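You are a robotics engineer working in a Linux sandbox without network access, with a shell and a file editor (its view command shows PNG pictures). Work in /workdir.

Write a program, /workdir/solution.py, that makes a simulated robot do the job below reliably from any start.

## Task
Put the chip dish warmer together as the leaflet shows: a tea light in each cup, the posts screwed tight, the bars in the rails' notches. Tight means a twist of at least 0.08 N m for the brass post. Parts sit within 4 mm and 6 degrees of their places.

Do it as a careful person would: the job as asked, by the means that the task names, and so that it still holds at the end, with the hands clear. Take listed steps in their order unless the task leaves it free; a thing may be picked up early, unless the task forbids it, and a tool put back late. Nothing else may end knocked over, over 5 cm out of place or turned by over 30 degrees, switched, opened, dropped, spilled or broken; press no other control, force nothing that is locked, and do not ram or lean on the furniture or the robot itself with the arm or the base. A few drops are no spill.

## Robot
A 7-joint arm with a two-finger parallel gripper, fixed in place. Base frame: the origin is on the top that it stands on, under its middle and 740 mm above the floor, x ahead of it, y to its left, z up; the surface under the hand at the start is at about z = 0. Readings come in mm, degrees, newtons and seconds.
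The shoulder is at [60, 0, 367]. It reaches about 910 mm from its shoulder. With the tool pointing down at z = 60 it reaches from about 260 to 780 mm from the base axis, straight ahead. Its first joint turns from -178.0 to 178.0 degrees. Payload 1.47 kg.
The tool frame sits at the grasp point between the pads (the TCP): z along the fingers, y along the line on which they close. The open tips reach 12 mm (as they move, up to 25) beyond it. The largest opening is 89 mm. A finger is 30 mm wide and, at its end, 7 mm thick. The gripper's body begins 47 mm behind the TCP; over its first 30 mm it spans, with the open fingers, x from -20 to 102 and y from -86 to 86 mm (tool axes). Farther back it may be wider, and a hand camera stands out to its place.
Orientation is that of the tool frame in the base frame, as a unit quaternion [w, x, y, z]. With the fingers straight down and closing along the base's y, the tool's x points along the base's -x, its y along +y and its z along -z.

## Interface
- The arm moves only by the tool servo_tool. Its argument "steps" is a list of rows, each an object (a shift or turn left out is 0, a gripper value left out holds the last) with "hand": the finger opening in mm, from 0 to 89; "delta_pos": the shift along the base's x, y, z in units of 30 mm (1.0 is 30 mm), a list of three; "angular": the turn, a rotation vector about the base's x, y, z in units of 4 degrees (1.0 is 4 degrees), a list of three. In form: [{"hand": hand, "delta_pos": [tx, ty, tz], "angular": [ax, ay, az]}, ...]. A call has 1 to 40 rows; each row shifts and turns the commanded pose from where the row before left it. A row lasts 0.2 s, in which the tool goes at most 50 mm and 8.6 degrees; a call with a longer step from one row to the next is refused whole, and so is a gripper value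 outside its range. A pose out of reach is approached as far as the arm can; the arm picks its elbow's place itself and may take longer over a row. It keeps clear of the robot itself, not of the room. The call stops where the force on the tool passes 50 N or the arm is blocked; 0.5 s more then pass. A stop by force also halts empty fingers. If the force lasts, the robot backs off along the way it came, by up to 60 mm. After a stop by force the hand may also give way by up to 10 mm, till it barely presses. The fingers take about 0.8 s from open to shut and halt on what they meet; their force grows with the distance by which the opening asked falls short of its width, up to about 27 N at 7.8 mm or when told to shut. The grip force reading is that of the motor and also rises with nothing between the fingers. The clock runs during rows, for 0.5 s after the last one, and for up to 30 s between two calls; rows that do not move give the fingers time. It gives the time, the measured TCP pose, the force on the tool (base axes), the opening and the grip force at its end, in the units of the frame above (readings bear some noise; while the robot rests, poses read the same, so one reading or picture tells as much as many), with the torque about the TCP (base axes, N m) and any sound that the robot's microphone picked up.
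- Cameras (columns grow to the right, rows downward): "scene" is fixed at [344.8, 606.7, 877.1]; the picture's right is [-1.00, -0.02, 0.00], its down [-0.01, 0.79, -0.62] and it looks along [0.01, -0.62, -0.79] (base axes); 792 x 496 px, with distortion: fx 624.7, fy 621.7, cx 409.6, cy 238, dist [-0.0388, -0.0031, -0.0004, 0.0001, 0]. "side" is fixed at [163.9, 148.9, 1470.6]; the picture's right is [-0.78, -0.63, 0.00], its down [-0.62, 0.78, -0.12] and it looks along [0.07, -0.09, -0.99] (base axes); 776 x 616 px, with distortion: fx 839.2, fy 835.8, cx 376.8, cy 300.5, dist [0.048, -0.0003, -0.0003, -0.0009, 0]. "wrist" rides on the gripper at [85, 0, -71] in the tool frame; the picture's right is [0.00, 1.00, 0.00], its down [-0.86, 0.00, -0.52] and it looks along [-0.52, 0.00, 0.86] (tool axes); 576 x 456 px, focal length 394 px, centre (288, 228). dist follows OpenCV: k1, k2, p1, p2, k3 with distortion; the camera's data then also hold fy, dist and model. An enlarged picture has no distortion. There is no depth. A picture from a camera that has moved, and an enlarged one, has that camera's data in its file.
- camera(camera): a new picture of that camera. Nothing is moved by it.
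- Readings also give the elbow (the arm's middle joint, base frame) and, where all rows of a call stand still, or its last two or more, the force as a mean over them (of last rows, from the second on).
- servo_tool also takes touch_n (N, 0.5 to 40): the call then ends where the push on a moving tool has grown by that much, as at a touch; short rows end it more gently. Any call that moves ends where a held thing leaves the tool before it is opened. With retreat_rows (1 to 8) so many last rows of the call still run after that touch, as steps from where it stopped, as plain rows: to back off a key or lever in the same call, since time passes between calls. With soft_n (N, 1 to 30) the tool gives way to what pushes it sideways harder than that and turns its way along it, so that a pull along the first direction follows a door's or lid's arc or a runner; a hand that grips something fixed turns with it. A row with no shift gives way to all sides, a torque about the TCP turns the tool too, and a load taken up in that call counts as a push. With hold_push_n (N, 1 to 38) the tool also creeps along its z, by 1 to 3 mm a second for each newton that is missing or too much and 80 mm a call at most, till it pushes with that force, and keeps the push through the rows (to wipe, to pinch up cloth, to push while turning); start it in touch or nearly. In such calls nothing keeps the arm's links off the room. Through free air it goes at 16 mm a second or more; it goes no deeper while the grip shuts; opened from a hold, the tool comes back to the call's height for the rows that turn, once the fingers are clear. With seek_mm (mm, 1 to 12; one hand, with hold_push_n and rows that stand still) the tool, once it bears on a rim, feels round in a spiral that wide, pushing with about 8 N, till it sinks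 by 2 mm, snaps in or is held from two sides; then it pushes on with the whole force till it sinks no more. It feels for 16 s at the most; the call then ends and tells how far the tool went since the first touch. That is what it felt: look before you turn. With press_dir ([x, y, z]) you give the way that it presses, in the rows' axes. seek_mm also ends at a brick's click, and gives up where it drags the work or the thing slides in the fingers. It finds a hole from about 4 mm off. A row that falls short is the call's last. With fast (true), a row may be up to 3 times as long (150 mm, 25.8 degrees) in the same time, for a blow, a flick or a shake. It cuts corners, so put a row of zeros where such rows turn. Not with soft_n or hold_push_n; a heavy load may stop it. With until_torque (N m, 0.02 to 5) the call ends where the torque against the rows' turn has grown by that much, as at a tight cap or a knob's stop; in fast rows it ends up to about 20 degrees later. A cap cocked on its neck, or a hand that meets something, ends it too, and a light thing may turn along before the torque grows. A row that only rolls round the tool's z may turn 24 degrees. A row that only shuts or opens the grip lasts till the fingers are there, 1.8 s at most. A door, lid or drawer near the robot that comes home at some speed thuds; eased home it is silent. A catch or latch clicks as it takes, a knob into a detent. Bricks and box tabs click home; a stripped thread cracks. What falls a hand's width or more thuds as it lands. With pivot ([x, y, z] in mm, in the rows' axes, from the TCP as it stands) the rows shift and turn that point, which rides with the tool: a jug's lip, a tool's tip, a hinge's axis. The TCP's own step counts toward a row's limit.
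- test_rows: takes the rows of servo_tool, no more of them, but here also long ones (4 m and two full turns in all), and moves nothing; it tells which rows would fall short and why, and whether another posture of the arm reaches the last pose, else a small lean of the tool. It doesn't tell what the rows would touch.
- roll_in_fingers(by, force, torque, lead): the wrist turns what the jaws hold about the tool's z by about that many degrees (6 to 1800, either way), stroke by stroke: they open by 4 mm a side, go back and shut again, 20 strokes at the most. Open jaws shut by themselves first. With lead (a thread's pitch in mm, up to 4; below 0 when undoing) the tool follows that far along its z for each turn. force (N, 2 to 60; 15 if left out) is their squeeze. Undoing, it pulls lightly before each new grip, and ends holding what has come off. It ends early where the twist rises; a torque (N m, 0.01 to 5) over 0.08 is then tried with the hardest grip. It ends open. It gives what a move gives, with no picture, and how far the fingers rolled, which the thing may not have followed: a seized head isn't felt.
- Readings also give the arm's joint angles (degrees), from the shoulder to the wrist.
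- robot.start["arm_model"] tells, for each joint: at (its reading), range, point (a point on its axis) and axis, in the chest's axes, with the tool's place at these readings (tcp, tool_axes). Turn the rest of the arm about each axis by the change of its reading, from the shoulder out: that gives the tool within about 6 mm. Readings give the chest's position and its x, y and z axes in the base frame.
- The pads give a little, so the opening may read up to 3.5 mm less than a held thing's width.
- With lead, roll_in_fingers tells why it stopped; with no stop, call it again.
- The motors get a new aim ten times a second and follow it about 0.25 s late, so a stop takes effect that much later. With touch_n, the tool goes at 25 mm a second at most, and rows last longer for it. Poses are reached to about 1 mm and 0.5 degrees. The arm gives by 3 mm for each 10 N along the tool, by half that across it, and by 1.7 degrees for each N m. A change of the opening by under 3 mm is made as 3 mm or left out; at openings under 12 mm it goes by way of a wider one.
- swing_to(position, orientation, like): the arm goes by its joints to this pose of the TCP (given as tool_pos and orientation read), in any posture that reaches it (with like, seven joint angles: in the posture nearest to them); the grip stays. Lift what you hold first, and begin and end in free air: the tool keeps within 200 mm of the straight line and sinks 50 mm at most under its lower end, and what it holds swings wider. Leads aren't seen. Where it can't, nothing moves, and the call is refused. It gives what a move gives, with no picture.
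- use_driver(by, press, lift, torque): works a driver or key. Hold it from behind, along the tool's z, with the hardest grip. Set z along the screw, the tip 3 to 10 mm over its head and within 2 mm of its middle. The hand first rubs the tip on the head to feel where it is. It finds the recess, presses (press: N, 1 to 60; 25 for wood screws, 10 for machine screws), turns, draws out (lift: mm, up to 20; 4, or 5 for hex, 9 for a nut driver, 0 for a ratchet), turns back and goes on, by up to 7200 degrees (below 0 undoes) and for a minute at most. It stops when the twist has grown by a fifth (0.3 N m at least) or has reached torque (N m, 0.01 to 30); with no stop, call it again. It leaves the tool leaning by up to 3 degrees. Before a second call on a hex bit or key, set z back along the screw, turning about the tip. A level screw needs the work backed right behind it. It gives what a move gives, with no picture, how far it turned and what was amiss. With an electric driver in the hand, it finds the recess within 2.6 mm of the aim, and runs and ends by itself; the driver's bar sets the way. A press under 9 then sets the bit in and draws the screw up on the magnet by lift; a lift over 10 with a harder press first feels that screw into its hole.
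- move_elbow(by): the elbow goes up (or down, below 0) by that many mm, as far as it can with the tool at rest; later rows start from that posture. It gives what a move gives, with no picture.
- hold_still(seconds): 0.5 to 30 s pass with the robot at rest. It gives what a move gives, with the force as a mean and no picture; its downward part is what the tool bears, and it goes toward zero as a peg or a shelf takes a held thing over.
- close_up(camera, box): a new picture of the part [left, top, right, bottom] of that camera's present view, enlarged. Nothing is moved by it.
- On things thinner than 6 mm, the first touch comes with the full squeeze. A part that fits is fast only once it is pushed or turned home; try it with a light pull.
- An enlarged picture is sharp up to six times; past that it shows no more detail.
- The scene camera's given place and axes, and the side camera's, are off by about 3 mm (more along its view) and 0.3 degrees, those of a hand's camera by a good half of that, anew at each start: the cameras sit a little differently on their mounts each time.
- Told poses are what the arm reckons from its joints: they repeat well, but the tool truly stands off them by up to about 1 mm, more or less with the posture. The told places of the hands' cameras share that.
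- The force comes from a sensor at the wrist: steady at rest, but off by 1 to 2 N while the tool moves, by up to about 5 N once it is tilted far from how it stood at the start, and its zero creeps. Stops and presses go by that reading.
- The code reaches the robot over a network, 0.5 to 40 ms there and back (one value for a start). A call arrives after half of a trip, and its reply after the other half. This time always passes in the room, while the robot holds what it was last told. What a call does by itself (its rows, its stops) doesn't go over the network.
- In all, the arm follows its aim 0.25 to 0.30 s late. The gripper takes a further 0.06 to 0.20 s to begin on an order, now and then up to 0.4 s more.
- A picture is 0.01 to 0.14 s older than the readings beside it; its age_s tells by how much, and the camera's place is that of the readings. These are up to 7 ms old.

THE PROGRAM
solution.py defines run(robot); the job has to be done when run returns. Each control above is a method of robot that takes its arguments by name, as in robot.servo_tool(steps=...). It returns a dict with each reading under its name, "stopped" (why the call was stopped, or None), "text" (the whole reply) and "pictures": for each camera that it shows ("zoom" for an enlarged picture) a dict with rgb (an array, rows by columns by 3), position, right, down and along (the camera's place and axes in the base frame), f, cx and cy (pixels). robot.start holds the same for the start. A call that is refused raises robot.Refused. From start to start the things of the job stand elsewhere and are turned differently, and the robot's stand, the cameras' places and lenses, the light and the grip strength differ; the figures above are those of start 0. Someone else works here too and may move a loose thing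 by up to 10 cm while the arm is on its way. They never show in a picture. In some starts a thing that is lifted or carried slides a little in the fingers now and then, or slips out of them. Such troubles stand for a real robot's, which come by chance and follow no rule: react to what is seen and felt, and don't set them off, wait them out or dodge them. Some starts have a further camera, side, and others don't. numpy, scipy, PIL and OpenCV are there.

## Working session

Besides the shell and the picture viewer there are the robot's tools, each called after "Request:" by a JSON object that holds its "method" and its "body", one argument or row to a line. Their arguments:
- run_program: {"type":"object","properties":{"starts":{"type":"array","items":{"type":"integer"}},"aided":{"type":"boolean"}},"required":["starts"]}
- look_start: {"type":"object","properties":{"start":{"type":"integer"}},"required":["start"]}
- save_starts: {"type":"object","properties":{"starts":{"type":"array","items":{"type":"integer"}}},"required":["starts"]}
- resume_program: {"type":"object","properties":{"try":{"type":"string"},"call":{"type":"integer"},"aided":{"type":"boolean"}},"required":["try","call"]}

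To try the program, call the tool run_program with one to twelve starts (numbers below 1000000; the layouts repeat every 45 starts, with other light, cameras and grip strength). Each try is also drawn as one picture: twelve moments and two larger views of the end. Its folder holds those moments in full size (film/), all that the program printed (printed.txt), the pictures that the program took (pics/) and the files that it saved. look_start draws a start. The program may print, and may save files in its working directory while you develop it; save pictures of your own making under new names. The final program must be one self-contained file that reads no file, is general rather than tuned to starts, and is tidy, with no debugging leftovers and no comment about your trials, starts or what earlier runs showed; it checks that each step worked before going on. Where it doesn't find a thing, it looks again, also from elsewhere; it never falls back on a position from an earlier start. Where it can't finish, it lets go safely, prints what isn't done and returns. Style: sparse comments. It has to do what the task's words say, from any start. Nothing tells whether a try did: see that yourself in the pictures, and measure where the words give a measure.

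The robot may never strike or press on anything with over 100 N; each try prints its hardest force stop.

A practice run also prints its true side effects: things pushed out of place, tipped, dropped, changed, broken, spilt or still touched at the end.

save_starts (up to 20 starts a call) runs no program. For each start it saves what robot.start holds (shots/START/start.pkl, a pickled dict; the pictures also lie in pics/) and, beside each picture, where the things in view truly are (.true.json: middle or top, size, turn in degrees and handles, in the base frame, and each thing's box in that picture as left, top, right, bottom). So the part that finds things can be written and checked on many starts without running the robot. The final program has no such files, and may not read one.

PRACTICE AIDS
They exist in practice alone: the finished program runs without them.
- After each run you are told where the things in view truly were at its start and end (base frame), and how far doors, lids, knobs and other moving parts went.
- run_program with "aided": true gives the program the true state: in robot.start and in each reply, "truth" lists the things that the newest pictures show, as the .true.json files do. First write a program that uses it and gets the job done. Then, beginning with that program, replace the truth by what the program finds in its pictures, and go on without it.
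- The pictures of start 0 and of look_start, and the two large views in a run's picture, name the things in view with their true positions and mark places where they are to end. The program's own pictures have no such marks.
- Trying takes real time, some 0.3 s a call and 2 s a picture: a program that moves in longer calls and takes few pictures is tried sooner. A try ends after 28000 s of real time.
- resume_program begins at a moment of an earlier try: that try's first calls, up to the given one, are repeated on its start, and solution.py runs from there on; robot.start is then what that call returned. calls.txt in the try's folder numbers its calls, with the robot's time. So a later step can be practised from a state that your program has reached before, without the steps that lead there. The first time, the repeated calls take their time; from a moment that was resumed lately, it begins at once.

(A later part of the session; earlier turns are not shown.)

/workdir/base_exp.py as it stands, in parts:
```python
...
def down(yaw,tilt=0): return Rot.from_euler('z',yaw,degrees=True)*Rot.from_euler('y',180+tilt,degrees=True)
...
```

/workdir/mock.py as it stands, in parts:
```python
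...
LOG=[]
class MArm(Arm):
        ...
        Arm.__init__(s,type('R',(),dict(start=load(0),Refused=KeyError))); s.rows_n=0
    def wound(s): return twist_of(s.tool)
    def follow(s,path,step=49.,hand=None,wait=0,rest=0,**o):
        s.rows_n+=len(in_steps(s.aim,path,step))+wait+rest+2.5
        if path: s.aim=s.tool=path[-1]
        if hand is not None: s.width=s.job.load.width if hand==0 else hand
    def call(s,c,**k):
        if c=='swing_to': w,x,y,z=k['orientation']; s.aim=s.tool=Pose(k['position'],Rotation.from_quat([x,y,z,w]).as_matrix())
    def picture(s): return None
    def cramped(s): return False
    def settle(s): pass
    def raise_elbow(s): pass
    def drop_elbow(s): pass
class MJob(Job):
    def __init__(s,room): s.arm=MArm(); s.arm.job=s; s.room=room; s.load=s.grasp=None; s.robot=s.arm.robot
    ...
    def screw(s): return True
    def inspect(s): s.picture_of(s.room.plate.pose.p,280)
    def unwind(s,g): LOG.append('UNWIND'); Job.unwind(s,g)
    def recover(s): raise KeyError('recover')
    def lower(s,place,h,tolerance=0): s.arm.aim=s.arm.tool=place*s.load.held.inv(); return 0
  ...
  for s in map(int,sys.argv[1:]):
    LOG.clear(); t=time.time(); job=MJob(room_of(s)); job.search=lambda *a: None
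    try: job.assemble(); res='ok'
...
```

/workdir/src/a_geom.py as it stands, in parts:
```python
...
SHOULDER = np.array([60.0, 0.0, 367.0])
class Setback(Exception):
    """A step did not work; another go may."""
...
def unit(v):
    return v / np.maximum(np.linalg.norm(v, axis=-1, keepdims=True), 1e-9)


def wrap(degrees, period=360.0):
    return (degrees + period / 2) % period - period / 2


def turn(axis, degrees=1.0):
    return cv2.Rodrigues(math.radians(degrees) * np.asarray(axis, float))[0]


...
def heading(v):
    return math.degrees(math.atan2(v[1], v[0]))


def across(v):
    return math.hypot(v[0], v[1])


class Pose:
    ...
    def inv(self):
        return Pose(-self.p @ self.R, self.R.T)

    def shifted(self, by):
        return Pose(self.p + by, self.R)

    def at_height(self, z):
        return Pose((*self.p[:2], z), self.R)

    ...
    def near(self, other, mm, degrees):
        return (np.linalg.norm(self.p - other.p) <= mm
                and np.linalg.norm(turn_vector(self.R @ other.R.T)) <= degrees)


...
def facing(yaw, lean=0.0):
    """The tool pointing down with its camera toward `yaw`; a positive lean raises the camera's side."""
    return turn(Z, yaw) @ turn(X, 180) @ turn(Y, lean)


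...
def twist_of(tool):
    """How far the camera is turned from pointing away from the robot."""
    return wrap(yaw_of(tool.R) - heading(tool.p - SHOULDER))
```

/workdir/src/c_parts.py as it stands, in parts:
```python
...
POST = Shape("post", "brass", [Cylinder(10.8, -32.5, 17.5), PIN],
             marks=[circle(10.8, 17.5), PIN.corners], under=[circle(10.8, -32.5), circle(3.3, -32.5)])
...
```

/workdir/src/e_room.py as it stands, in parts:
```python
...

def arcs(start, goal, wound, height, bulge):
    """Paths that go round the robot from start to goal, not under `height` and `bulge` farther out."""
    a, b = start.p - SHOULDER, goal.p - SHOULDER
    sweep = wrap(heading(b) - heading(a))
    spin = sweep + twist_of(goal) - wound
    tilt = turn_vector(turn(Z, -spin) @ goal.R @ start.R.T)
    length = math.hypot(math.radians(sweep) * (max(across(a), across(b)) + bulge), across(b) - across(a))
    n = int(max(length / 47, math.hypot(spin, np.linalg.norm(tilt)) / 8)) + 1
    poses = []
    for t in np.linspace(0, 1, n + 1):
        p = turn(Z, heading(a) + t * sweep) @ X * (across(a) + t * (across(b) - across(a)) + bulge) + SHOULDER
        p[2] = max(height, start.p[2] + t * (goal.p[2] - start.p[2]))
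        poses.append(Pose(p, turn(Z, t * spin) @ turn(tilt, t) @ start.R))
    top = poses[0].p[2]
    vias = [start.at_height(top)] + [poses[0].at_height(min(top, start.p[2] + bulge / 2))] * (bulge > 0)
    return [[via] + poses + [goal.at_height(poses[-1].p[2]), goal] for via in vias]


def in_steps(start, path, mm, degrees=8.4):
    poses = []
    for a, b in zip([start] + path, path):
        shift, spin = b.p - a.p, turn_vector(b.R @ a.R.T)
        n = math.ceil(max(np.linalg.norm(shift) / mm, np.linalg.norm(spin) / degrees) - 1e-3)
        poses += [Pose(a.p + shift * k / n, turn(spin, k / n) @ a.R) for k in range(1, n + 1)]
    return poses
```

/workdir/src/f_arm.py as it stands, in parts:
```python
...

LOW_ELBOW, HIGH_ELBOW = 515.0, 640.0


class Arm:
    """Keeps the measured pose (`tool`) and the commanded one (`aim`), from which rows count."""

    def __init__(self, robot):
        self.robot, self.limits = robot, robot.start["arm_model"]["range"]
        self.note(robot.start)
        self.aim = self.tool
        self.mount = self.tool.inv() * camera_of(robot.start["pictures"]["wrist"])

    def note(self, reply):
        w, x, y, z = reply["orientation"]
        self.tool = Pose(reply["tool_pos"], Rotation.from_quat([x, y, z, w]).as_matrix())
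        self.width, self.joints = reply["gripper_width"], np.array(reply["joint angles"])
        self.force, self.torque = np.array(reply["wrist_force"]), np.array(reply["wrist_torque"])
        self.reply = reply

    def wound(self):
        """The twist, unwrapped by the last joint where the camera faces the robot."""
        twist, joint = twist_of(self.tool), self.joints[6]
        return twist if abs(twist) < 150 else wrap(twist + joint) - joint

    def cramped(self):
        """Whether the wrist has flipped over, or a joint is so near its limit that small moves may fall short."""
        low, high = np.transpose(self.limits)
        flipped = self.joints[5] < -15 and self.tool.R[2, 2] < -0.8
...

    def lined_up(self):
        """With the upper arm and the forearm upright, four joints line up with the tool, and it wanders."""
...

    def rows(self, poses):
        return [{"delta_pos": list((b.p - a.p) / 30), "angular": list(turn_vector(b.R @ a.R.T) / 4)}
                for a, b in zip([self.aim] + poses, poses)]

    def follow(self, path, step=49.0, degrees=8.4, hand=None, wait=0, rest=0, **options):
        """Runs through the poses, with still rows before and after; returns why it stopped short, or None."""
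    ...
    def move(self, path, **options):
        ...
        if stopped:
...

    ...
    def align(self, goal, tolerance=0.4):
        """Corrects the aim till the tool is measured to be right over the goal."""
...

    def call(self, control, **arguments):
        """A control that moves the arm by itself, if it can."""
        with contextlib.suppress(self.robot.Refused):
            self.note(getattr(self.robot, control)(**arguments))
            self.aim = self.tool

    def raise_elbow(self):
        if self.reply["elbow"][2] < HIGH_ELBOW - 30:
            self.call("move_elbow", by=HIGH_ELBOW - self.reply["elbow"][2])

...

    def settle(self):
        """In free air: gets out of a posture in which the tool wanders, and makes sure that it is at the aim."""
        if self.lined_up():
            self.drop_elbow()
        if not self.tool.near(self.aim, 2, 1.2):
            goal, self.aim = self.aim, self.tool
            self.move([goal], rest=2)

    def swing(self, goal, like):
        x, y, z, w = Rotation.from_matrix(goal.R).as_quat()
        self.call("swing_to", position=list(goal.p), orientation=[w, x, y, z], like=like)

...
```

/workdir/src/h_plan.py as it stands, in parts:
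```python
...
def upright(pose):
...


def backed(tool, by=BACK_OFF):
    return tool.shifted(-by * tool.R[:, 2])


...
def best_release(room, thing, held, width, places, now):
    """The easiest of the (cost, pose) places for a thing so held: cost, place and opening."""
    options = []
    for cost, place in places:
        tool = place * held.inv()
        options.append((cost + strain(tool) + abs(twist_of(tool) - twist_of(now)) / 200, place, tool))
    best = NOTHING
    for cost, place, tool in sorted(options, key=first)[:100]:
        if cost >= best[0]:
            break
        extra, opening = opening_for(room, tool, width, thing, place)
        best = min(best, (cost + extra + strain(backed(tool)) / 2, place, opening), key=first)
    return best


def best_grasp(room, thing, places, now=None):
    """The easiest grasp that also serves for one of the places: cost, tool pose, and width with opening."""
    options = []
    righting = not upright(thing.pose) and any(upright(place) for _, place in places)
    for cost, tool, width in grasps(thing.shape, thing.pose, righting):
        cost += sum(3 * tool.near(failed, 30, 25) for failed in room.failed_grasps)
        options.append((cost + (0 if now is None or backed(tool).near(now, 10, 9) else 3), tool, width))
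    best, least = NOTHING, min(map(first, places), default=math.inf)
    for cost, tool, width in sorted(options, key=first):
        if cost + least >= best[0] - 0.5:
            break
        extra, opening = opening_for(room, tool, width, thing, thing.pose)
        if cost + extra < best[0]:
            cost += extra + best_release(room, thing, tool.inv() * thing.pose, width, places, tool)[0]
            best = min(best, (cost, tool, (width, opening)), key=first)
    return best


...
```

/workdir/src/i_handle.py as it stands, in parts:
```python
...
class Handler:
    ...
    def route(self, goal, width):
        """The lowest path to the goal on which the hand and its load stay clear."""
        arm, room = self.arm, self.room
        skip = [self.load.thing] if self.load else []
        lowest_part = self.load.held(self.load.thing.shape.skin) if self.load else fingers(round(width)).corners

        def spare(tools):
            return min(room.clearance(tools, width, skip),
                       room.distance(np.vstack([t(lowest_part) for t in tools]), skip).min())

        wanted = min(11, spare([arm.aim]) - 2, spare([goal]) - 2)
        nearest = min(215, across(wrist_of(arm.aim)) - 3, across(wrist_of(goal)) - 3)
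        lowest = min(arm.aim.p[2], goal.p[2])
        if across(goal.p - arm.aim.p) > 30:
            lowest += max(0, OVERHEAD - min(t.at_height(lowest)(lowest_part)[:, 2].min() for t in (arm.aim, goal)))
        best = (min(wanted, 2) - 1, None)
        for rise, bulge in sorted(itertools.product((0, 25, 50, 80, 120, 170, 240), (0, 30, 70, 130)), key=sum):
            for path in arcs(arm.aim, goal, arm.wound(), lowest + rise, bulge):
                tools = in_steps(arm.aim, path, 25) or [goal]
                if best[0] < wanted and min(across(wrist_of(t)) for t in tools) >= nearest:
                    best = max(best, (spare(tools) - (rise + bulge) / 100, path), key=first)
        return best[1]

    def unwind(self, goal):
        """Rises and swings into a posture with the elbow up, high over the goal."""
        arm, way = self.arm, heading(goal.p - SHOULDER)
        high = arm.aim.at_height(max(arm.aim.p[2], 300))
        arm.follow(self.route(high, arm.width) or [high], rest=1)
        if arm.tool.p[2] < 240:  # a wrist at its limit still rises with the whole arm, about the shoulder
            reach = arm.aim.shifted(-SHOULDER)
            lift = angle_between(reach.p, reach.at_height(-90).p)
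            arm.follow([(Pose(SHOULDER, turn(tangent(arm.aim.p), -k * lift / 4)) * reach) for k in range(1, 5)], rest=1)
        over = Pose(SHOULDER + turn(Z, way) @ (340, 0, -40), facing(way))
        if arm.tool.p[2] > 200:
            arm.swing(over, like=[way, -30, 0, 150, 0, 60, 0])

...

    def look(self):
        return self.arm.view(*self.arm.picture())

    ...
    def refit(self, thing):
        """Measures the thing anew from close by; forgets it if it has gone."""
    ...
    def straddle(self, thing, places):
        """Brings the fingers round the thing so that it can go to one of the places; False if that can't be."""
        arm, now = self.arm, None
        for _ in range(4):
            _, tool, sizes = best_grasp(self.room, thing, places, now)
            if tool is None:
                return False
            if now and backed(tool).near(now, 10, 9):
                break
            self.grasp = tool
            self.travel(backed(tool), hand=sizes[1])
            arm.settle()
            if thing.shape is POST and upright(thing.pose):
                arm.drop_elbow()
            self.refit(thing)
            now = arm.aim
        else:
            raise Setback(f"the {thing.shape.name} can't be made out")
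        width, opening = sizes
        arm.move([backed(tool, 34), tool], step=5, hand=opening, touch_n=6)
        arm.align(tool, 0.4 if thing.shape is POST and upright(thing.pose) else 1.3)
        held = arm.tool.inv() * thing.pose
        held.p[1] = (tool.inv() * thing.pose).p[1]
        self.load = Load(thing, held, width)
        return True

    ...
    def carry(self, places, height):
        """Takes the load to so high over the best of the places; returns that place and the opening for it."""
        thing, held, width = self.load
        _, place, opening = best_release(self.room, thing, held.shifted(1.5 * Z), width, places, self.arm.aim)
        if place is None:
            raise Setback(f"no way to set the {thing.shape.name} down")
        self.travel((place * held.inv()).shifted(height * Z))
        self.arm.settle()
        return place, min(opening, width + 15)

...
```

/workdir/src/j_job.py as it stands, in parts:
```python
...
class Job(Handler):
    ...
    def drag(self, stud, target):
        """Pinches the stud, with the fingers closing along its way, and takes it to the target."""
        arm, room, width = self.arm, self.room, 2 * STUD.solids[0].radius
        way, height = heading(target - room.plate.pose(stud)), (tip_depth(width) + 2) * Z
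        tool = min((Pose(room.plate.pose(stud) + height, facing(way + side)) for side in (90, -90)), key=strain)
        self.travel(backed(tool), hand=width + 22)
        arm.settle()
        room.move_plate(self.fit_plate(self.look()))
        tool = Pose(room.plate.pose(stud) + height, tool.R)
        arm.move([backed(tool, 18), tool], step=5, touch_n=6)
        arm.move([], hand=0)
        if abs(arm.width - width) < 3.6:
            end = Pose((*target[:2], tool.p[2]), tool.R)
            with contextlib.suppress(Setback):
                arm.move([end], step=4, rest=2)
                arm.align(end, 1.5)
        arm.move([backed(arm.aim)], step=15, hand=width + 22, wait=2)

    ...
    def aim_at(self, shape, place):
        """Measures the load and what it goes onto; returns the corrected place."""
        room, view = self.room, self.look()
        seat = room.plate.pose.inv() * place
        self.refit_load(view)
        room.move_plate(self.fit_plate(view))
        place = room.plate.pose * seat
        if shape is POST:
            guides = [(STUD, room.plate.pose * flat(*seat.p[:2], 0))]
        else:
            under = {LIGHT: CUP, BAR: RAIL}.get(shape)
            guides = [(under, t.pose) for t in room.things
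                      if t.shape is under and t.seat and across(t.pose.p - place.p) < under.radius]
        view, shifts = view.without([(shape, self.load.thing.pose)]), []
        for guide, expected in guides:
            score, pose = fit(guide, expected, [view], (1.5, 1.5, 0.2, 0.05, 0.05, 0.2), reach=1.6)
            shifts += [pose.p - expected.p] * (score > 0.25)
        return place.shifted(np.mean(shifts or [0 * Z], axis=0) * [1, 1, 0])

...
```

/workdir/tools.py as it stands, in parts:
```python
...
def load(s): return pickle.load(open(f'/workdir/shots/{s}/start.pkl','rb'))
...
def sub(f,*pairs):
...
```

View /workdir/v/a.png

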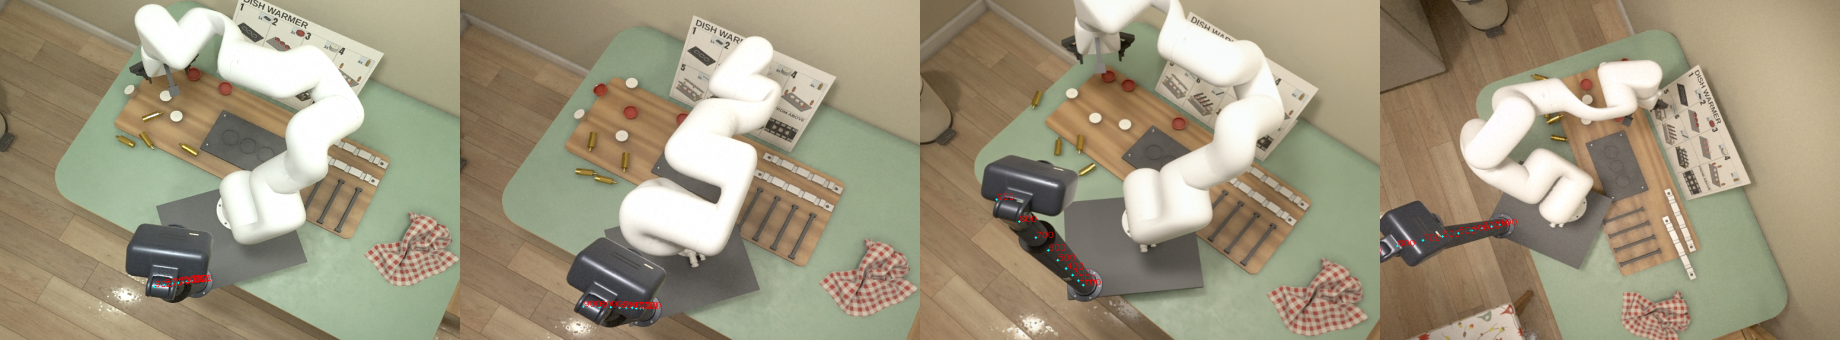

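```bash
cd /workdir && cp -r src src_v1 && python3 - <<'E'
from tools import *
s=open('src/f_arm.py').read()
a=s.index('LOW_ELBOW'); b=s.index('class Arm:')
s=s[:a]+'''MAST = np.array([-100.0, 172.0])
JOINT_ROOM = np.array([25, 18, 25, 0, 25, 45, 18])


class Linkage:
    """The arm's joints. They follow the tool with the least motion, so that postures can be foreseen.
    All methods work on many postures at once."""

    def __init__(self, start):
        model, chest = start["arm_model"], np.array(start["chest position"])
        self.zero, (self.low, self.high) = np.array(model["at"]), np.transpose(model["range"])
        self.axes, self.points = np.array(model["axis"]), model["point"] + chest
        self.tool = Pose(model["tcp"] + chest, np.transpose(model["tool_axes"]))

    def place(self, joints):
        """The joints' axes and points on them, and the tool's position and axes."""
        R, p = np.tile(np.eye(3), (len(joints), 1, 1)), np.zeros((len(joints), 3))
        axes, points = [], []
        for axis, point, angles in zip(self.axes, self.points, np.radians(joints - self.zero).T):
            axes.append(R @ axis)
            points.append(R @ point + p)
            R = R @ Rotation.from_rotvec(angles[:, None] * axis).as_matrix()
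            p = points[-1] - R @ point
        return np.stack(axes, 1), np.stack(points, 1), R @ self.tool.p + p, R @ self.tool.R

    def toward(self, joints, pose, rounds=2):
        for _ in range(rounds):
            axes, points, p, R = self.place(joints)
            J = np.concatenate([np.cross(axes, p[:, None] - points) / 300, axes], 2)
            error = np.hstack([(pose.p - p) / 300, Rotation.from_matrix(pose.R @ R.transpose(0, 2, 1)).as_rotvec()])
            step = J @ np.linalg.solve(J.transpose(0, 2, 1) @ J + 1e-3 * np.eye(6), error[..., None])
            joints = joints + np.degrees(step[..., 0])
        return joints

    def unease(self, joints):
        """Grows near a joint's limit, near the camera's mast, and where four joints line up and the tool wanders."""
        points = self.place(joints)[1]
        links = np.concatenate([points[:, 2:4], (points[:, [1, 3]] + points[:, [2, 4]]) / 2], 1)
        lacks = [(JOINT_ROOM - np.minimum(joints - self.low, self.high - joints)) / 8,
                 (110 - np.linalg.norm(links[..., :2] - MAST, axis=2).min(1)) / 25,
                 (32 - np.abs(joints[:, [1, 5]]).max(1)) / 8]
        return (np.maximum(np.column_stack(lacks), 0) ** 2).sum(1)

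    def forecast(self, joints, start, path, rolling):
        """The worst unease on the way. To roll by the last joint alone, the elbow has to end low at the side."""
        worst = np.zeros(len(joints))
        for pose in in_steps(start, path, 30, 6) or [start]:
            joints = self.toward(joints, pose)
            worst = np.maximum(worst, self.unease(joints))
        return worst + rolling * (np.maximum(self.place(joints)[1][:, 3, 2] - 510, 0) / 20) ** 2

    def postures(self, pose):
        """Postures with the elbow all round for a pose with the tool straight down."""
        way = heading(pose.p - SHOULDER)
        joints = self.toward(np.array([[way + a, -35 - abs(a) / 4, -0.8 * a, 143, -0.6 * a, 65, 0.3 * a]
                                       for a in range(-150, 151, 15)]), pose, 10)
        return wrap(np.vstack([joints, joints * [1, -1, 1, 1, 1, 1, 1] + [180, 0, 180, 0, 0, 0, 0]]))


'''+s[b:]
def cut(s,a,b): i=s.index(a); j=s.index(b,i); return s[:i]+s[j:]
s=cut(s,'    def wound(self)','    def rows(self')
s=cut(s,'    def raise_elbow(self)','    def settle(self')
s=s.replace('''self.robot, self.limits = robot, robot.start["arm_model"]["range"]''','''self.robot, self.linkage = robot, Linkage(robot.start)''')
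s=s.replace('''        """In free air: gets out of a posture in which the tool wanders, and makes sure that it is at the aim."""
        if self.lined_up():
            self.drop_elbow()
''','''        """In free air: makes sure that the tool is at the aim."""
''')
s=s.replace('''        """A control that moves the arm by itself, if it can."""
        with contextlib.suppress(self.robot.Refused):
            self.note(getattr(self.robot, control)(**arguments))
            self.aim = self.tool
''','''        """A control that moves the arm by itself; False if it is refused."""
        try:
            self.note(getattr(self.robot, control)(**arguments))
        except self.robot.Refused:
            return False
        self.aim = self.tool
        return True
''')
s=s.replace('''        self.call("swing_to", position=list(goal.p), orientation=[w, x, y, z], like=like)''','''        return self.call("swing_to", position=list(goal.p), orientation=[w, x, y, z], like=list(like))''')
open('src/f_arm.py','w').write(s)
sub('e','def arcs(start, goal, wound, height, bulge):','def arcs(start, goal, height, bulge=0):','spin = sweep + twist_of(goal) - wound','spin = sweep + twist_of(goal) - twist_of(start)')
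s=open('src/i_handle.py').read()
i=s.index('    def unwind(self'); j=s.index('    def look(self')
s=s[:i]+'''    def regroup(self, goal, onward, rolling, unease):
        """Rises and swings to a posture high over the goal, if one promises less unease than this; True if it did."""
        arm, linkage, way = self.arm, self.arm.linkage, heading(goal.p - SHOULDER)
        hub = Pose(SHOULDER + turn(Z, way) @ (340, 0, -50), facing(way))
        postures = linkage.postures(hub)
        costs = linkage.forecast(postures, hub, arcs(hub, goal, goal.p[2] + 40)[0] + onward, rolling)
        costs += np.abs(postures - arm.joints).max(1) / 150
        better = [postures[k] for k in np.argsort(costs)[:6] if costs[k] < unease - 1]
        if not better:
            return False
        outward = (arm.aim.p - SHOULDER) * [1, 1, 0]
        high = arm.aim.shifted(-max(0, across(outward) - 480) * unit(outward)).at_height(max(arm.aim.p[2], 280))
        arm.follow(self.route(high, arm.width) or [high], rest=1)
        return arm.tool.p[2] > 200 and any(arm.swing(hub, posture) for posture in better)

    def travel(self, goal, hand=None, onward=(), rolling=False):
        """Goes to the goal, in a posture that also serves for the poses that are to follow."""
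        arm, onward = self.arm, list(onward)
        width, bearable = max(hand or 0, arm.width), 5 if self.load else 2.5

        def outlook(path):
            return arm.linkage.forecast(arm.joints[None], arm.aim, path + onward, rolling)[0]

        path = self.route(goal, width)
        unease = outlook(path) if path else math.inf
        for _ in range(2):
            if unease > bearable:
                self.regroup(goal, onward, rolling, unease)
                path = self.route(goal, width)
            stopped = arm.follow(path, hand=hand, rest=2) if path else "the way is blocked"
            if stopped and "blocked" not in stopped and "out of reach" not in stopped:
                break
            unease = math.inf if stopped else outlook([])
            if unease < 2 * bearable:
                break
        if stopped:
            raise Setback(stopped)
        arm.settle()

'''+s[j:]
open('src/i_handle.py','w').write(s)
sub('i','arcs(arm.aim, goal, arm.wound(), lowest + rise, bulge)','arcs(arm.aim, goal, lowest + rise, bulge)',
'''        arm, now = self.arm, None
        for _ in range(4):
            _, tool, sizes = best_grasp(self.room, thing, places, now)
            if tool is None:
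                return False
            if now and backed(tool).near(now, 10, 9):
                break
            self.grasp = tool
            self.travel(backed(tool), hand=sizes[1])
            arm.settle()
            if thing.shape is POST and upright(thing.pose):
                arm.drop_elbow()
            self.refit(thing)
''','''        arm, now = self.arm, None
        for _ in range(4):
            _, tool, details = best_grasp(self.room, thing, places, now)
            if tool is None:
                return False
            width, opening, release = details
            if now and backed(tool).near(now, 10, 9):
                break
            self.grasp, onward = tool, [tool] + arcs(tool, release, release.p[2] + 45)[0]
            self.travel(backed(tool), opening, onward, rolling=to_be_screwed(thing))
            self.refit(thing)
''',
'''        width, opening = sizes
        arm.move([backed(tool, 34)''','''        arm.move([backed(tool, 34)''',
'arm.align(tool, 0.4 if thing.shape is POST and upright(thing.pose) else 1.3)','arm.align(tool, 0.4 if to_be_screwed(thing) else 1.3)',
'''        self.travel((place * held.inv()).shifted(height * Z))
        self.arm.settle()
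''','''        tool = place * held.inv()
        self.travel(tool.shifted(height * Z), onward=[tool], rolling=to_be_screwed(thing))
''')
sub('h','''def backed(tool''','''def to_be_screwed(thing):
    return thing.shape is POST and upright(thing.pose)


def backed(tool''',
'''cost, tool pose, and width with opening."""''','''cost, tool pose, and details
    (the width held, the opening before that, and the tool's pose at that place)."""''',
'''            cost += extra + best_release(room, thing, tool.inv() * thing.pose, width, places, tool)[0]
            best = min(best, (cost, tool, (width, opening)), key=first)
''','''            held = tool.inv() * thing.pose
            later, place, _ = best_release(room, thing, held, width, places, tool)
            if place:
                best = min(best, (cost + extra + later, tool, (width, opening, place * held.inv())), key=first)
''')
sub('j','''        self.travel(backed(tool), hand=width + 22)
        arm.settle()
''','''        self.travel(backed(tool), width + 22, onward=[tool, tool.shifted(target - room.plate.pose(stud))])
''','''            if shape is POST:
                arm.drop_elbow()
''','')
sub('/workdir/mock.py','''    def wound(s): return twist_of(s.tool)
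''','',
'''        if path: s.aim=s.tool=path[-1]
''','''        q=s.joints[None]; L=s.linkage
        for p in in_steps(s.aim,path,25,4.3):
            q=L.toward(q,p); m=np.minimum(q-L.low,L.high-q)[0]
            if np.delete(m,3).min()<3: LOG.append(f' LIMIT{q[0].round()}'); break
        s.joints=q[0]
        if path: s.aim=s.tool=path[-1]
''',
'''s.aim=s.tool=Pose(k['position'],Rotation.from_quat([x,y,z,w]).as_matrix())
''','''s.aim=s.tool=Pose(k['position'],Rotation.from_quat([x,y,z,w]).as_matrix()); LOG.append('LOADSWING' if s.job.load else 'UNWIND'); LOG.append(f"[{np.abs(k['like']-s.joints).max():.0f}]"); s.joints=np.array(k['like']); return True
''',
'''    def cramped(s): return False
    def settle(s): pass
    def raise_elbow(s): pass
    def drop_elbow(s): pass
''','''    def settle(s): U.append(s.linkage.unease(s.joints[None])[0])
''','''    def unwind(s,g): LOG.append('UNWIND'); Job.unwind(s,g)
''','','LOG=[]','LOG=[]; U=[]','LOG.clear();','LOG.clear(); U.clear();',
'''unwinds {LOG.count("UNWIND")}\'''','''unwinds {LOG.count("UNWIND")}+{LOG.count("LOADSWING")} limits {sum("LIMIT" in x for x in LOG)} U {np.sort(U)[-3:].round(1)}\'''',
'''    def screw(s): return True''','''    def screw(s): LOG.append(f"E{s.arm.linkage.place(s.arm.joints[None])[1][0,3,2]:.0f}"); return True''',
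'''s.arm.aim=s.arm.tool=place*s.load.held.inv(); return 0''','''s.arm.follow([place*s.load.held.inv()]); s.arm.settle(); return 0''',
'''s.travel(backed(tool),hand=28);''','''s.travel(backed(tool),28,[tool]);''')
E
python3 mock.py 28 20 25 1
```

```text
28 ok 16 18s rows 296s picks 25 unwinds 8+3 limits 0 U [0.8 1.6 2.3] UNWIND[104] drag(81,t-57,c15) drag(23,t-31,c15) SLIDE cup(l0,t3)>l0,t8,o15 cup(l0,t9)>l0,t49,o15 cup(l-10,t52)>l-10,t23,o15 tea(l0,t4)>l0,t4,o15 tea(l0,t-13)>l0,t-7,o15 tea(l0,t-3)>l0,t-12,o15UNWIND[99] pos(l-35,t-37)>l55,t-42,o15UNWIND[148] pos(l0,t5)LOADSWING[101]E543>l0,t-4,o15 pos(l-35,t52)>l55,t49,o15UNWIND[156] pos(l0,t2)LOADSWING[36]E548>l0,t3,o15 pos(l-0,t18)>l-0,t-39,o15UNWIND[198] pos(l55,t-40)>l-35,t-10,o15UNWIND[56] pos(l0,t5)LOADSWING[81]E542>l0,t4,o15 pos(l10,t89)>l10,t46,o15 pos(l-35,t-43)>l55,t-46,o15UNWIND[185] pos(l0,t2)E525>l0,t-2,o15 rai(l0,t-43)>l0,t-90,o15 rai(l-30,t-55)>l-30,t-88,o15UNWIND[134] bar(l0,t53)>l0,t6,o15 bar(l0,t59)>l0,t-5,o15 bar(l-10,t45)>l-10,t16,o15 bar(l-20,t33)>l-20,t-15,o15
20 ok 16 19s rows 304s picks 25 unwinds 9+3 limits 0 U [5.3 5.8 5.9] UNWIND[94] drag(71,t-68,c15)UNWIND[81] drag(46,t-20,c1) SLIDEUNWIND[38] cup(l0,t-7)>l0,t-6,o15UNWIND[175] cup(l0,t1)>l0,t30,o15 cup(l10,t2)>l10,t13,o15 tea(l0,t5)>l0,t-3,o15 tea(l0,t6)>l0,t12,o15 tea(l0,t27)>l0,t6,o15UNWIND[29] pos(l55,t15)>l-35,t16,o15UNWIND[69] pos(l0,t2)E529>l0,t6,o15 pos(l10,t29)>l10,t18,o15 pos(l-30,t18)LOADSWING[105]>l60,t14,o15UNWIND[130] pos(l0,t-1)LOADSWING[36]E550>l0,t-6,o15 pos(l10,t-12)>l10,t-14,o15 pos(l55,t-14)>l-35,t-13,o15UNWIND[59] pos(l0,t2)LOADSWING[60]E540>l0,t6,o15 pos(l-35,t45)>l55,t-49,o15 pos(l0,t-2)E497>l0,t1,o15 rai(l0,t-79)>l0,t64,o15 rai(l0,t-81)>l0,t54,o15 bar(l-20,t27)>l-20,t-26,o15 bar(l-20,t8)>l-20,t-34,o15 bar(l-20,t-14)>l-20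,t-18,o15UNWIND[178] bar(l-10,t38)>l-10,t-39,o15
25 ok 16 13s rows 264s picks 21 unwinds 7+1 limits 0 U [0.  0.  1.3] UNWIND[104] cup(l0,t2)>l0,t-5,o15 cup(l0,t5)>l0,t4,o15 cup(l20,t3)>l20,t-2,o15 tea(l0,t-6)>l0,t-10,o15 tea(l10,t6)>l10,t10,o15 tea(l20,t-3)>l20,t-8,o15 pos(l50,t24)>l-40,t-63,o15 pos(l0,t-5)E533>l0,t-5,o15UNWIND[57] pos(l55,t-38)>l-35,t-39,o15 pos(l0,t4)E522>l0,t-2,o15UNWIND[37] pos(l55,t-30)>l-35,t-39,o15UNWIND[77] pos(l0,t4)E549>l0,t4,o15 pos(l30,t50)>l30,t19,o15UNWIND[71] pos(l-30,t18)>l60,t-42,o15UNWIND[171] pos(l0,t4)LOADSWING[97]E544>l0,t7,o15 rai(l0,t92)>l0,t50,o15 rai(l0,t93)>l0,t37,o15UNWIND[101] bar(l-10,t-5)>l-10,t-43,o15 bar(l-10,t10)>l-10,t-49,o15 bar(l-10,t24)>l-10,t-36,o15 bar(l-10,t-18)>l-10,t-51,o15
1 ok 16 17s rows 283s picks 25 unwinds 7+1 limits 0 U [0.1 0.7 1.1] UNWIND[104] drag(61,t-45,c15) drag(30,t-61,c2) SLIDE cup(l0,t3)>l0,t2,o15 cup(l0,t-6)>l0,t-50,o15 cup(l0,t5)>l0,t46,o15 tea(l0,t0)>l0,t-3,o15 tea(l0,t-4)>l0,t4,o15 tea(l0,t4)>l0,t-13,o15 pos(l55,t26)>l-35,t15,o15 pos(l0,t1)E467>l0,t-5,o15UNWIND[241] pos(l-35,t29)>l55,t50,o15UNWIND[139] pos(l0,t2)LOADSWING[39]E550>l0,t0,o15 pos(l-0,t-33)>l-0,t-35,o15 pos(l55,t-36)>l-35,t-5,o15UNWIND[101] pos(l0,t-6)E539>l0,t4,o15UNWIND[110] pos(l-0,t-44)>l-0,t-39,o15 pos(l55,t-39)>l-35,t-9,o15UNWIND[125] pos(l0,t6)E512>l0,t-1,o15 rai(l0,t-49)>l0,t-90,o15 rai(l-30,t-54)>l-30,t-89,o15 bar(l0,t53)>l0,t5,o15 bar(l0,t59)>l0,t-6,o15 bar(l0,t63)>l0,t17,o15UNWIND[116] bar(l0,t44)>l0,t-17,o15
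```

```bash
cd /workdir && wc -l src/*.py && cat tools.py
```

```text
  113 src/a_geom.py
   64 src/b_shapes.py
   66 src/c_parts.py
  242 src/d_vision.py
   95 src/e_room.py
  154 src/f_arm.py
  105 src/g_find.py
  204 src/h_plan.py
  232 src/i_handle.py
  295 src/j_job.py
 1570 total
import pickle, json, numpy as np, cv2
def load(s): return pickle.load(open(f'/workdir/shots/{s}/start.pkl','rb'))
def sheet(ims, cols, path, size=None):
    if size: ims=[cv2.resize(i,size,interpolation=cv2.INTER_AREA) for i in ims]
    h=max(i.shape[0] for i in ims); w=max(i.shape[1] for i in ims)
    rows=(len(ims)+cols-1)//cols
    out=np.zeros((rows*h,cols*w,3),np.uint8)
    for k,i in enumerate(ims):
        out[k//cols*h:k//cols*h+i.shape[0],k%cols*w:k%cols*w+i.shape[1]]=i
    cv2.imwrite(path,out[:,:,::-1])
def truth(s):
    T={}
    for c in ('scene','side','wrist'):
        for t in json.load(open(f'/workdir/shots/{s}/pics/000_{c}.true.json'))['things']:
            T[(t['name'],tuple(t['centre']))]=t
    return list(T.values())
def proj(p,P):
    d=np.asarray(P,float)-p['position']; z=d@p['along']; x=d@p['right']/z; y=d@p['down']/z
    if 'dist' in p:
        k1,k2,p1,p2,k3=p['dist']; r=x*x+y*y; g=1+r*(k1+r*(k2+r*k3))
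        x,y=x*g+2*p1*x*y+p2*(r+2*x*x), y*g+p1*(r+2*y*y)+2*p2*x*y
    return np.stack([p['f']*x+p['cx'],p.get('fy',p['f'])*y+p['cy']],-1)
def ortho(p,x0,x1,y0,y1,z,res):
    X,Y=np.meshgrid(np.arange(x0,x1,res),np.arange(y1,y0,-res))
    uv=proj(p,np.stack([X,Y,X*0+z],-1)).astype(np.float32)
    return cv2.remap(p['rgb'],uv[...,0],uv[...,1],cv2.INTER_LINEAR)
def loadpic(f):
    p={k:(np.array(v) if isinstance(v,list) else v) for k,v in json.load(open(f[:-4]+'.json')).items()}
    p['rgb']=cv2.imread(f)[:,:,::-1].copy(); return p
def ortho2(p,o,yaw,u0,u1,v0,v1,z,res,grid=10):
    U,V=np.meshgrid(np.arange(u0,u1,res),np.arange(v1,v0,-res)); c,s=np.cos(np.radians(yaw)),np.sin(np.radians(yaw))
    uv=proj(p,np.stack([o[0]+c*U-s*V,o[1]+s*U+c*V,U*0+z],-1)).astype(np.float32)
    im=cv2.remap(p['rgb'],uv[...,0],uv[...,1],cv2.INTER_LINEAR)
    if grid:
        for u in range(int(np.ceil(u0/grid))*grid,int(u1),grid):
            x=int(round((u-u0)/res)); cv2.line(im,(x,0),(x,8),(0,255,255),1)
            if u%(grid*2)==0: cv2.putText(im,str(u),(x-8,20),0,.35,(0,255,255),1)
        for v in range(int(np.ceil(v0/grid))*grid,int(v1),grid):
            y=int(round((v1-v)/res)); cv2.line(im,(0,y),(8,y),(0,255,255),1)
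            if v%(grid*2)==0: cv2.putText(im,str(v),(10,y+4),0,.35,(0,255,255),1)
    return im
def ray(p,u,v):
    d=p['along']+p['right']*(u-p['cx'])/p['f']+p['down']*(v-p['cy'])/p.get('fy',p['f']); return d/np.linalg.norm(d)
def tri(obs):
    A=np.zeros((3,3));b=np.zeros(3)
    for p,u,v in obs:
        d=ray(p,u,v); M=np.eye(3)-np.outer(d,d); A+=M; b+=M@p['position']
    return np.linalg.solve(A,b)
def onz(p,u,v,z):
    d=ray(p,u,v); return p['position']+d*(z-p['position'][2])/d[2]
def source(*names):
    import glob
    return ''.join(open(f).read() for f in sorted(glob.glob('/workdir/src/*.py')) if not names or f.split('/')[-1][0] in names)
def draw(G,im,view,shape,pose,col=(0,255,255),k=2,step=1.5):
    sp,n,o=G['outline'](shape,pose,view)
    for u,v in view.project(sp): cv2.circle(im,(int(((u+.5)*k-.5)*8),int(((v+.5)*k-.5)*8)),4,col,-1,cv2.LINE_AA,3)
def big(p,k=2,g=.7): return cv2.resize((255*(p['rgb']/255.)**g).astype(np.uint8),None,fx=k,fy=k,interpolation=cv2.INTER_CUBIC)
def build(*extra):
    open('/workdir/solution.py','w').write(source()+''.join(open('/workdir/'+e).read() for e in extra))
def sub(f,*pairs):
    f='/workdir/src/'+[x for x in __import__('os').listdir('/workdir/src') if x[0]==f][0] if len(f)==1 else f
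    s=open(f).read()
    for a,b in zip(pairs[::2],pairs[1::2]):
        assert s.count(a)==1,(f,a,s.count(a))
        s=s.replace(a,b)
    open(f,'w').write(s)
def resume(run,call,*extra):
    st=pickle.load(open(f'/workdir/runs/{run}/state{call}.pkl','rb'))
    open('/workdir/solution.py','w').write(source()+f'\nSTATE={st!r}\nCALL0={call}\n'+''.join(open('/workdir/'+e).read() for e in ('dev_hook.py',)+extra))
def shots(run,pick=None,cols=4,size=(480,380)):
    import glob
    fs=sorted(glob.glob(f'/workdir/runs/{run}/o[0-9]*.jpg'))
    if pick: fs=[f for f in fs if pick(int(f.split('/')[-1][1:5]))]
    sheet([cv2.imread(f)[:,:,::-1] for f in fs],cols,'/workdir/v/a.png',size); return len(fs)
```

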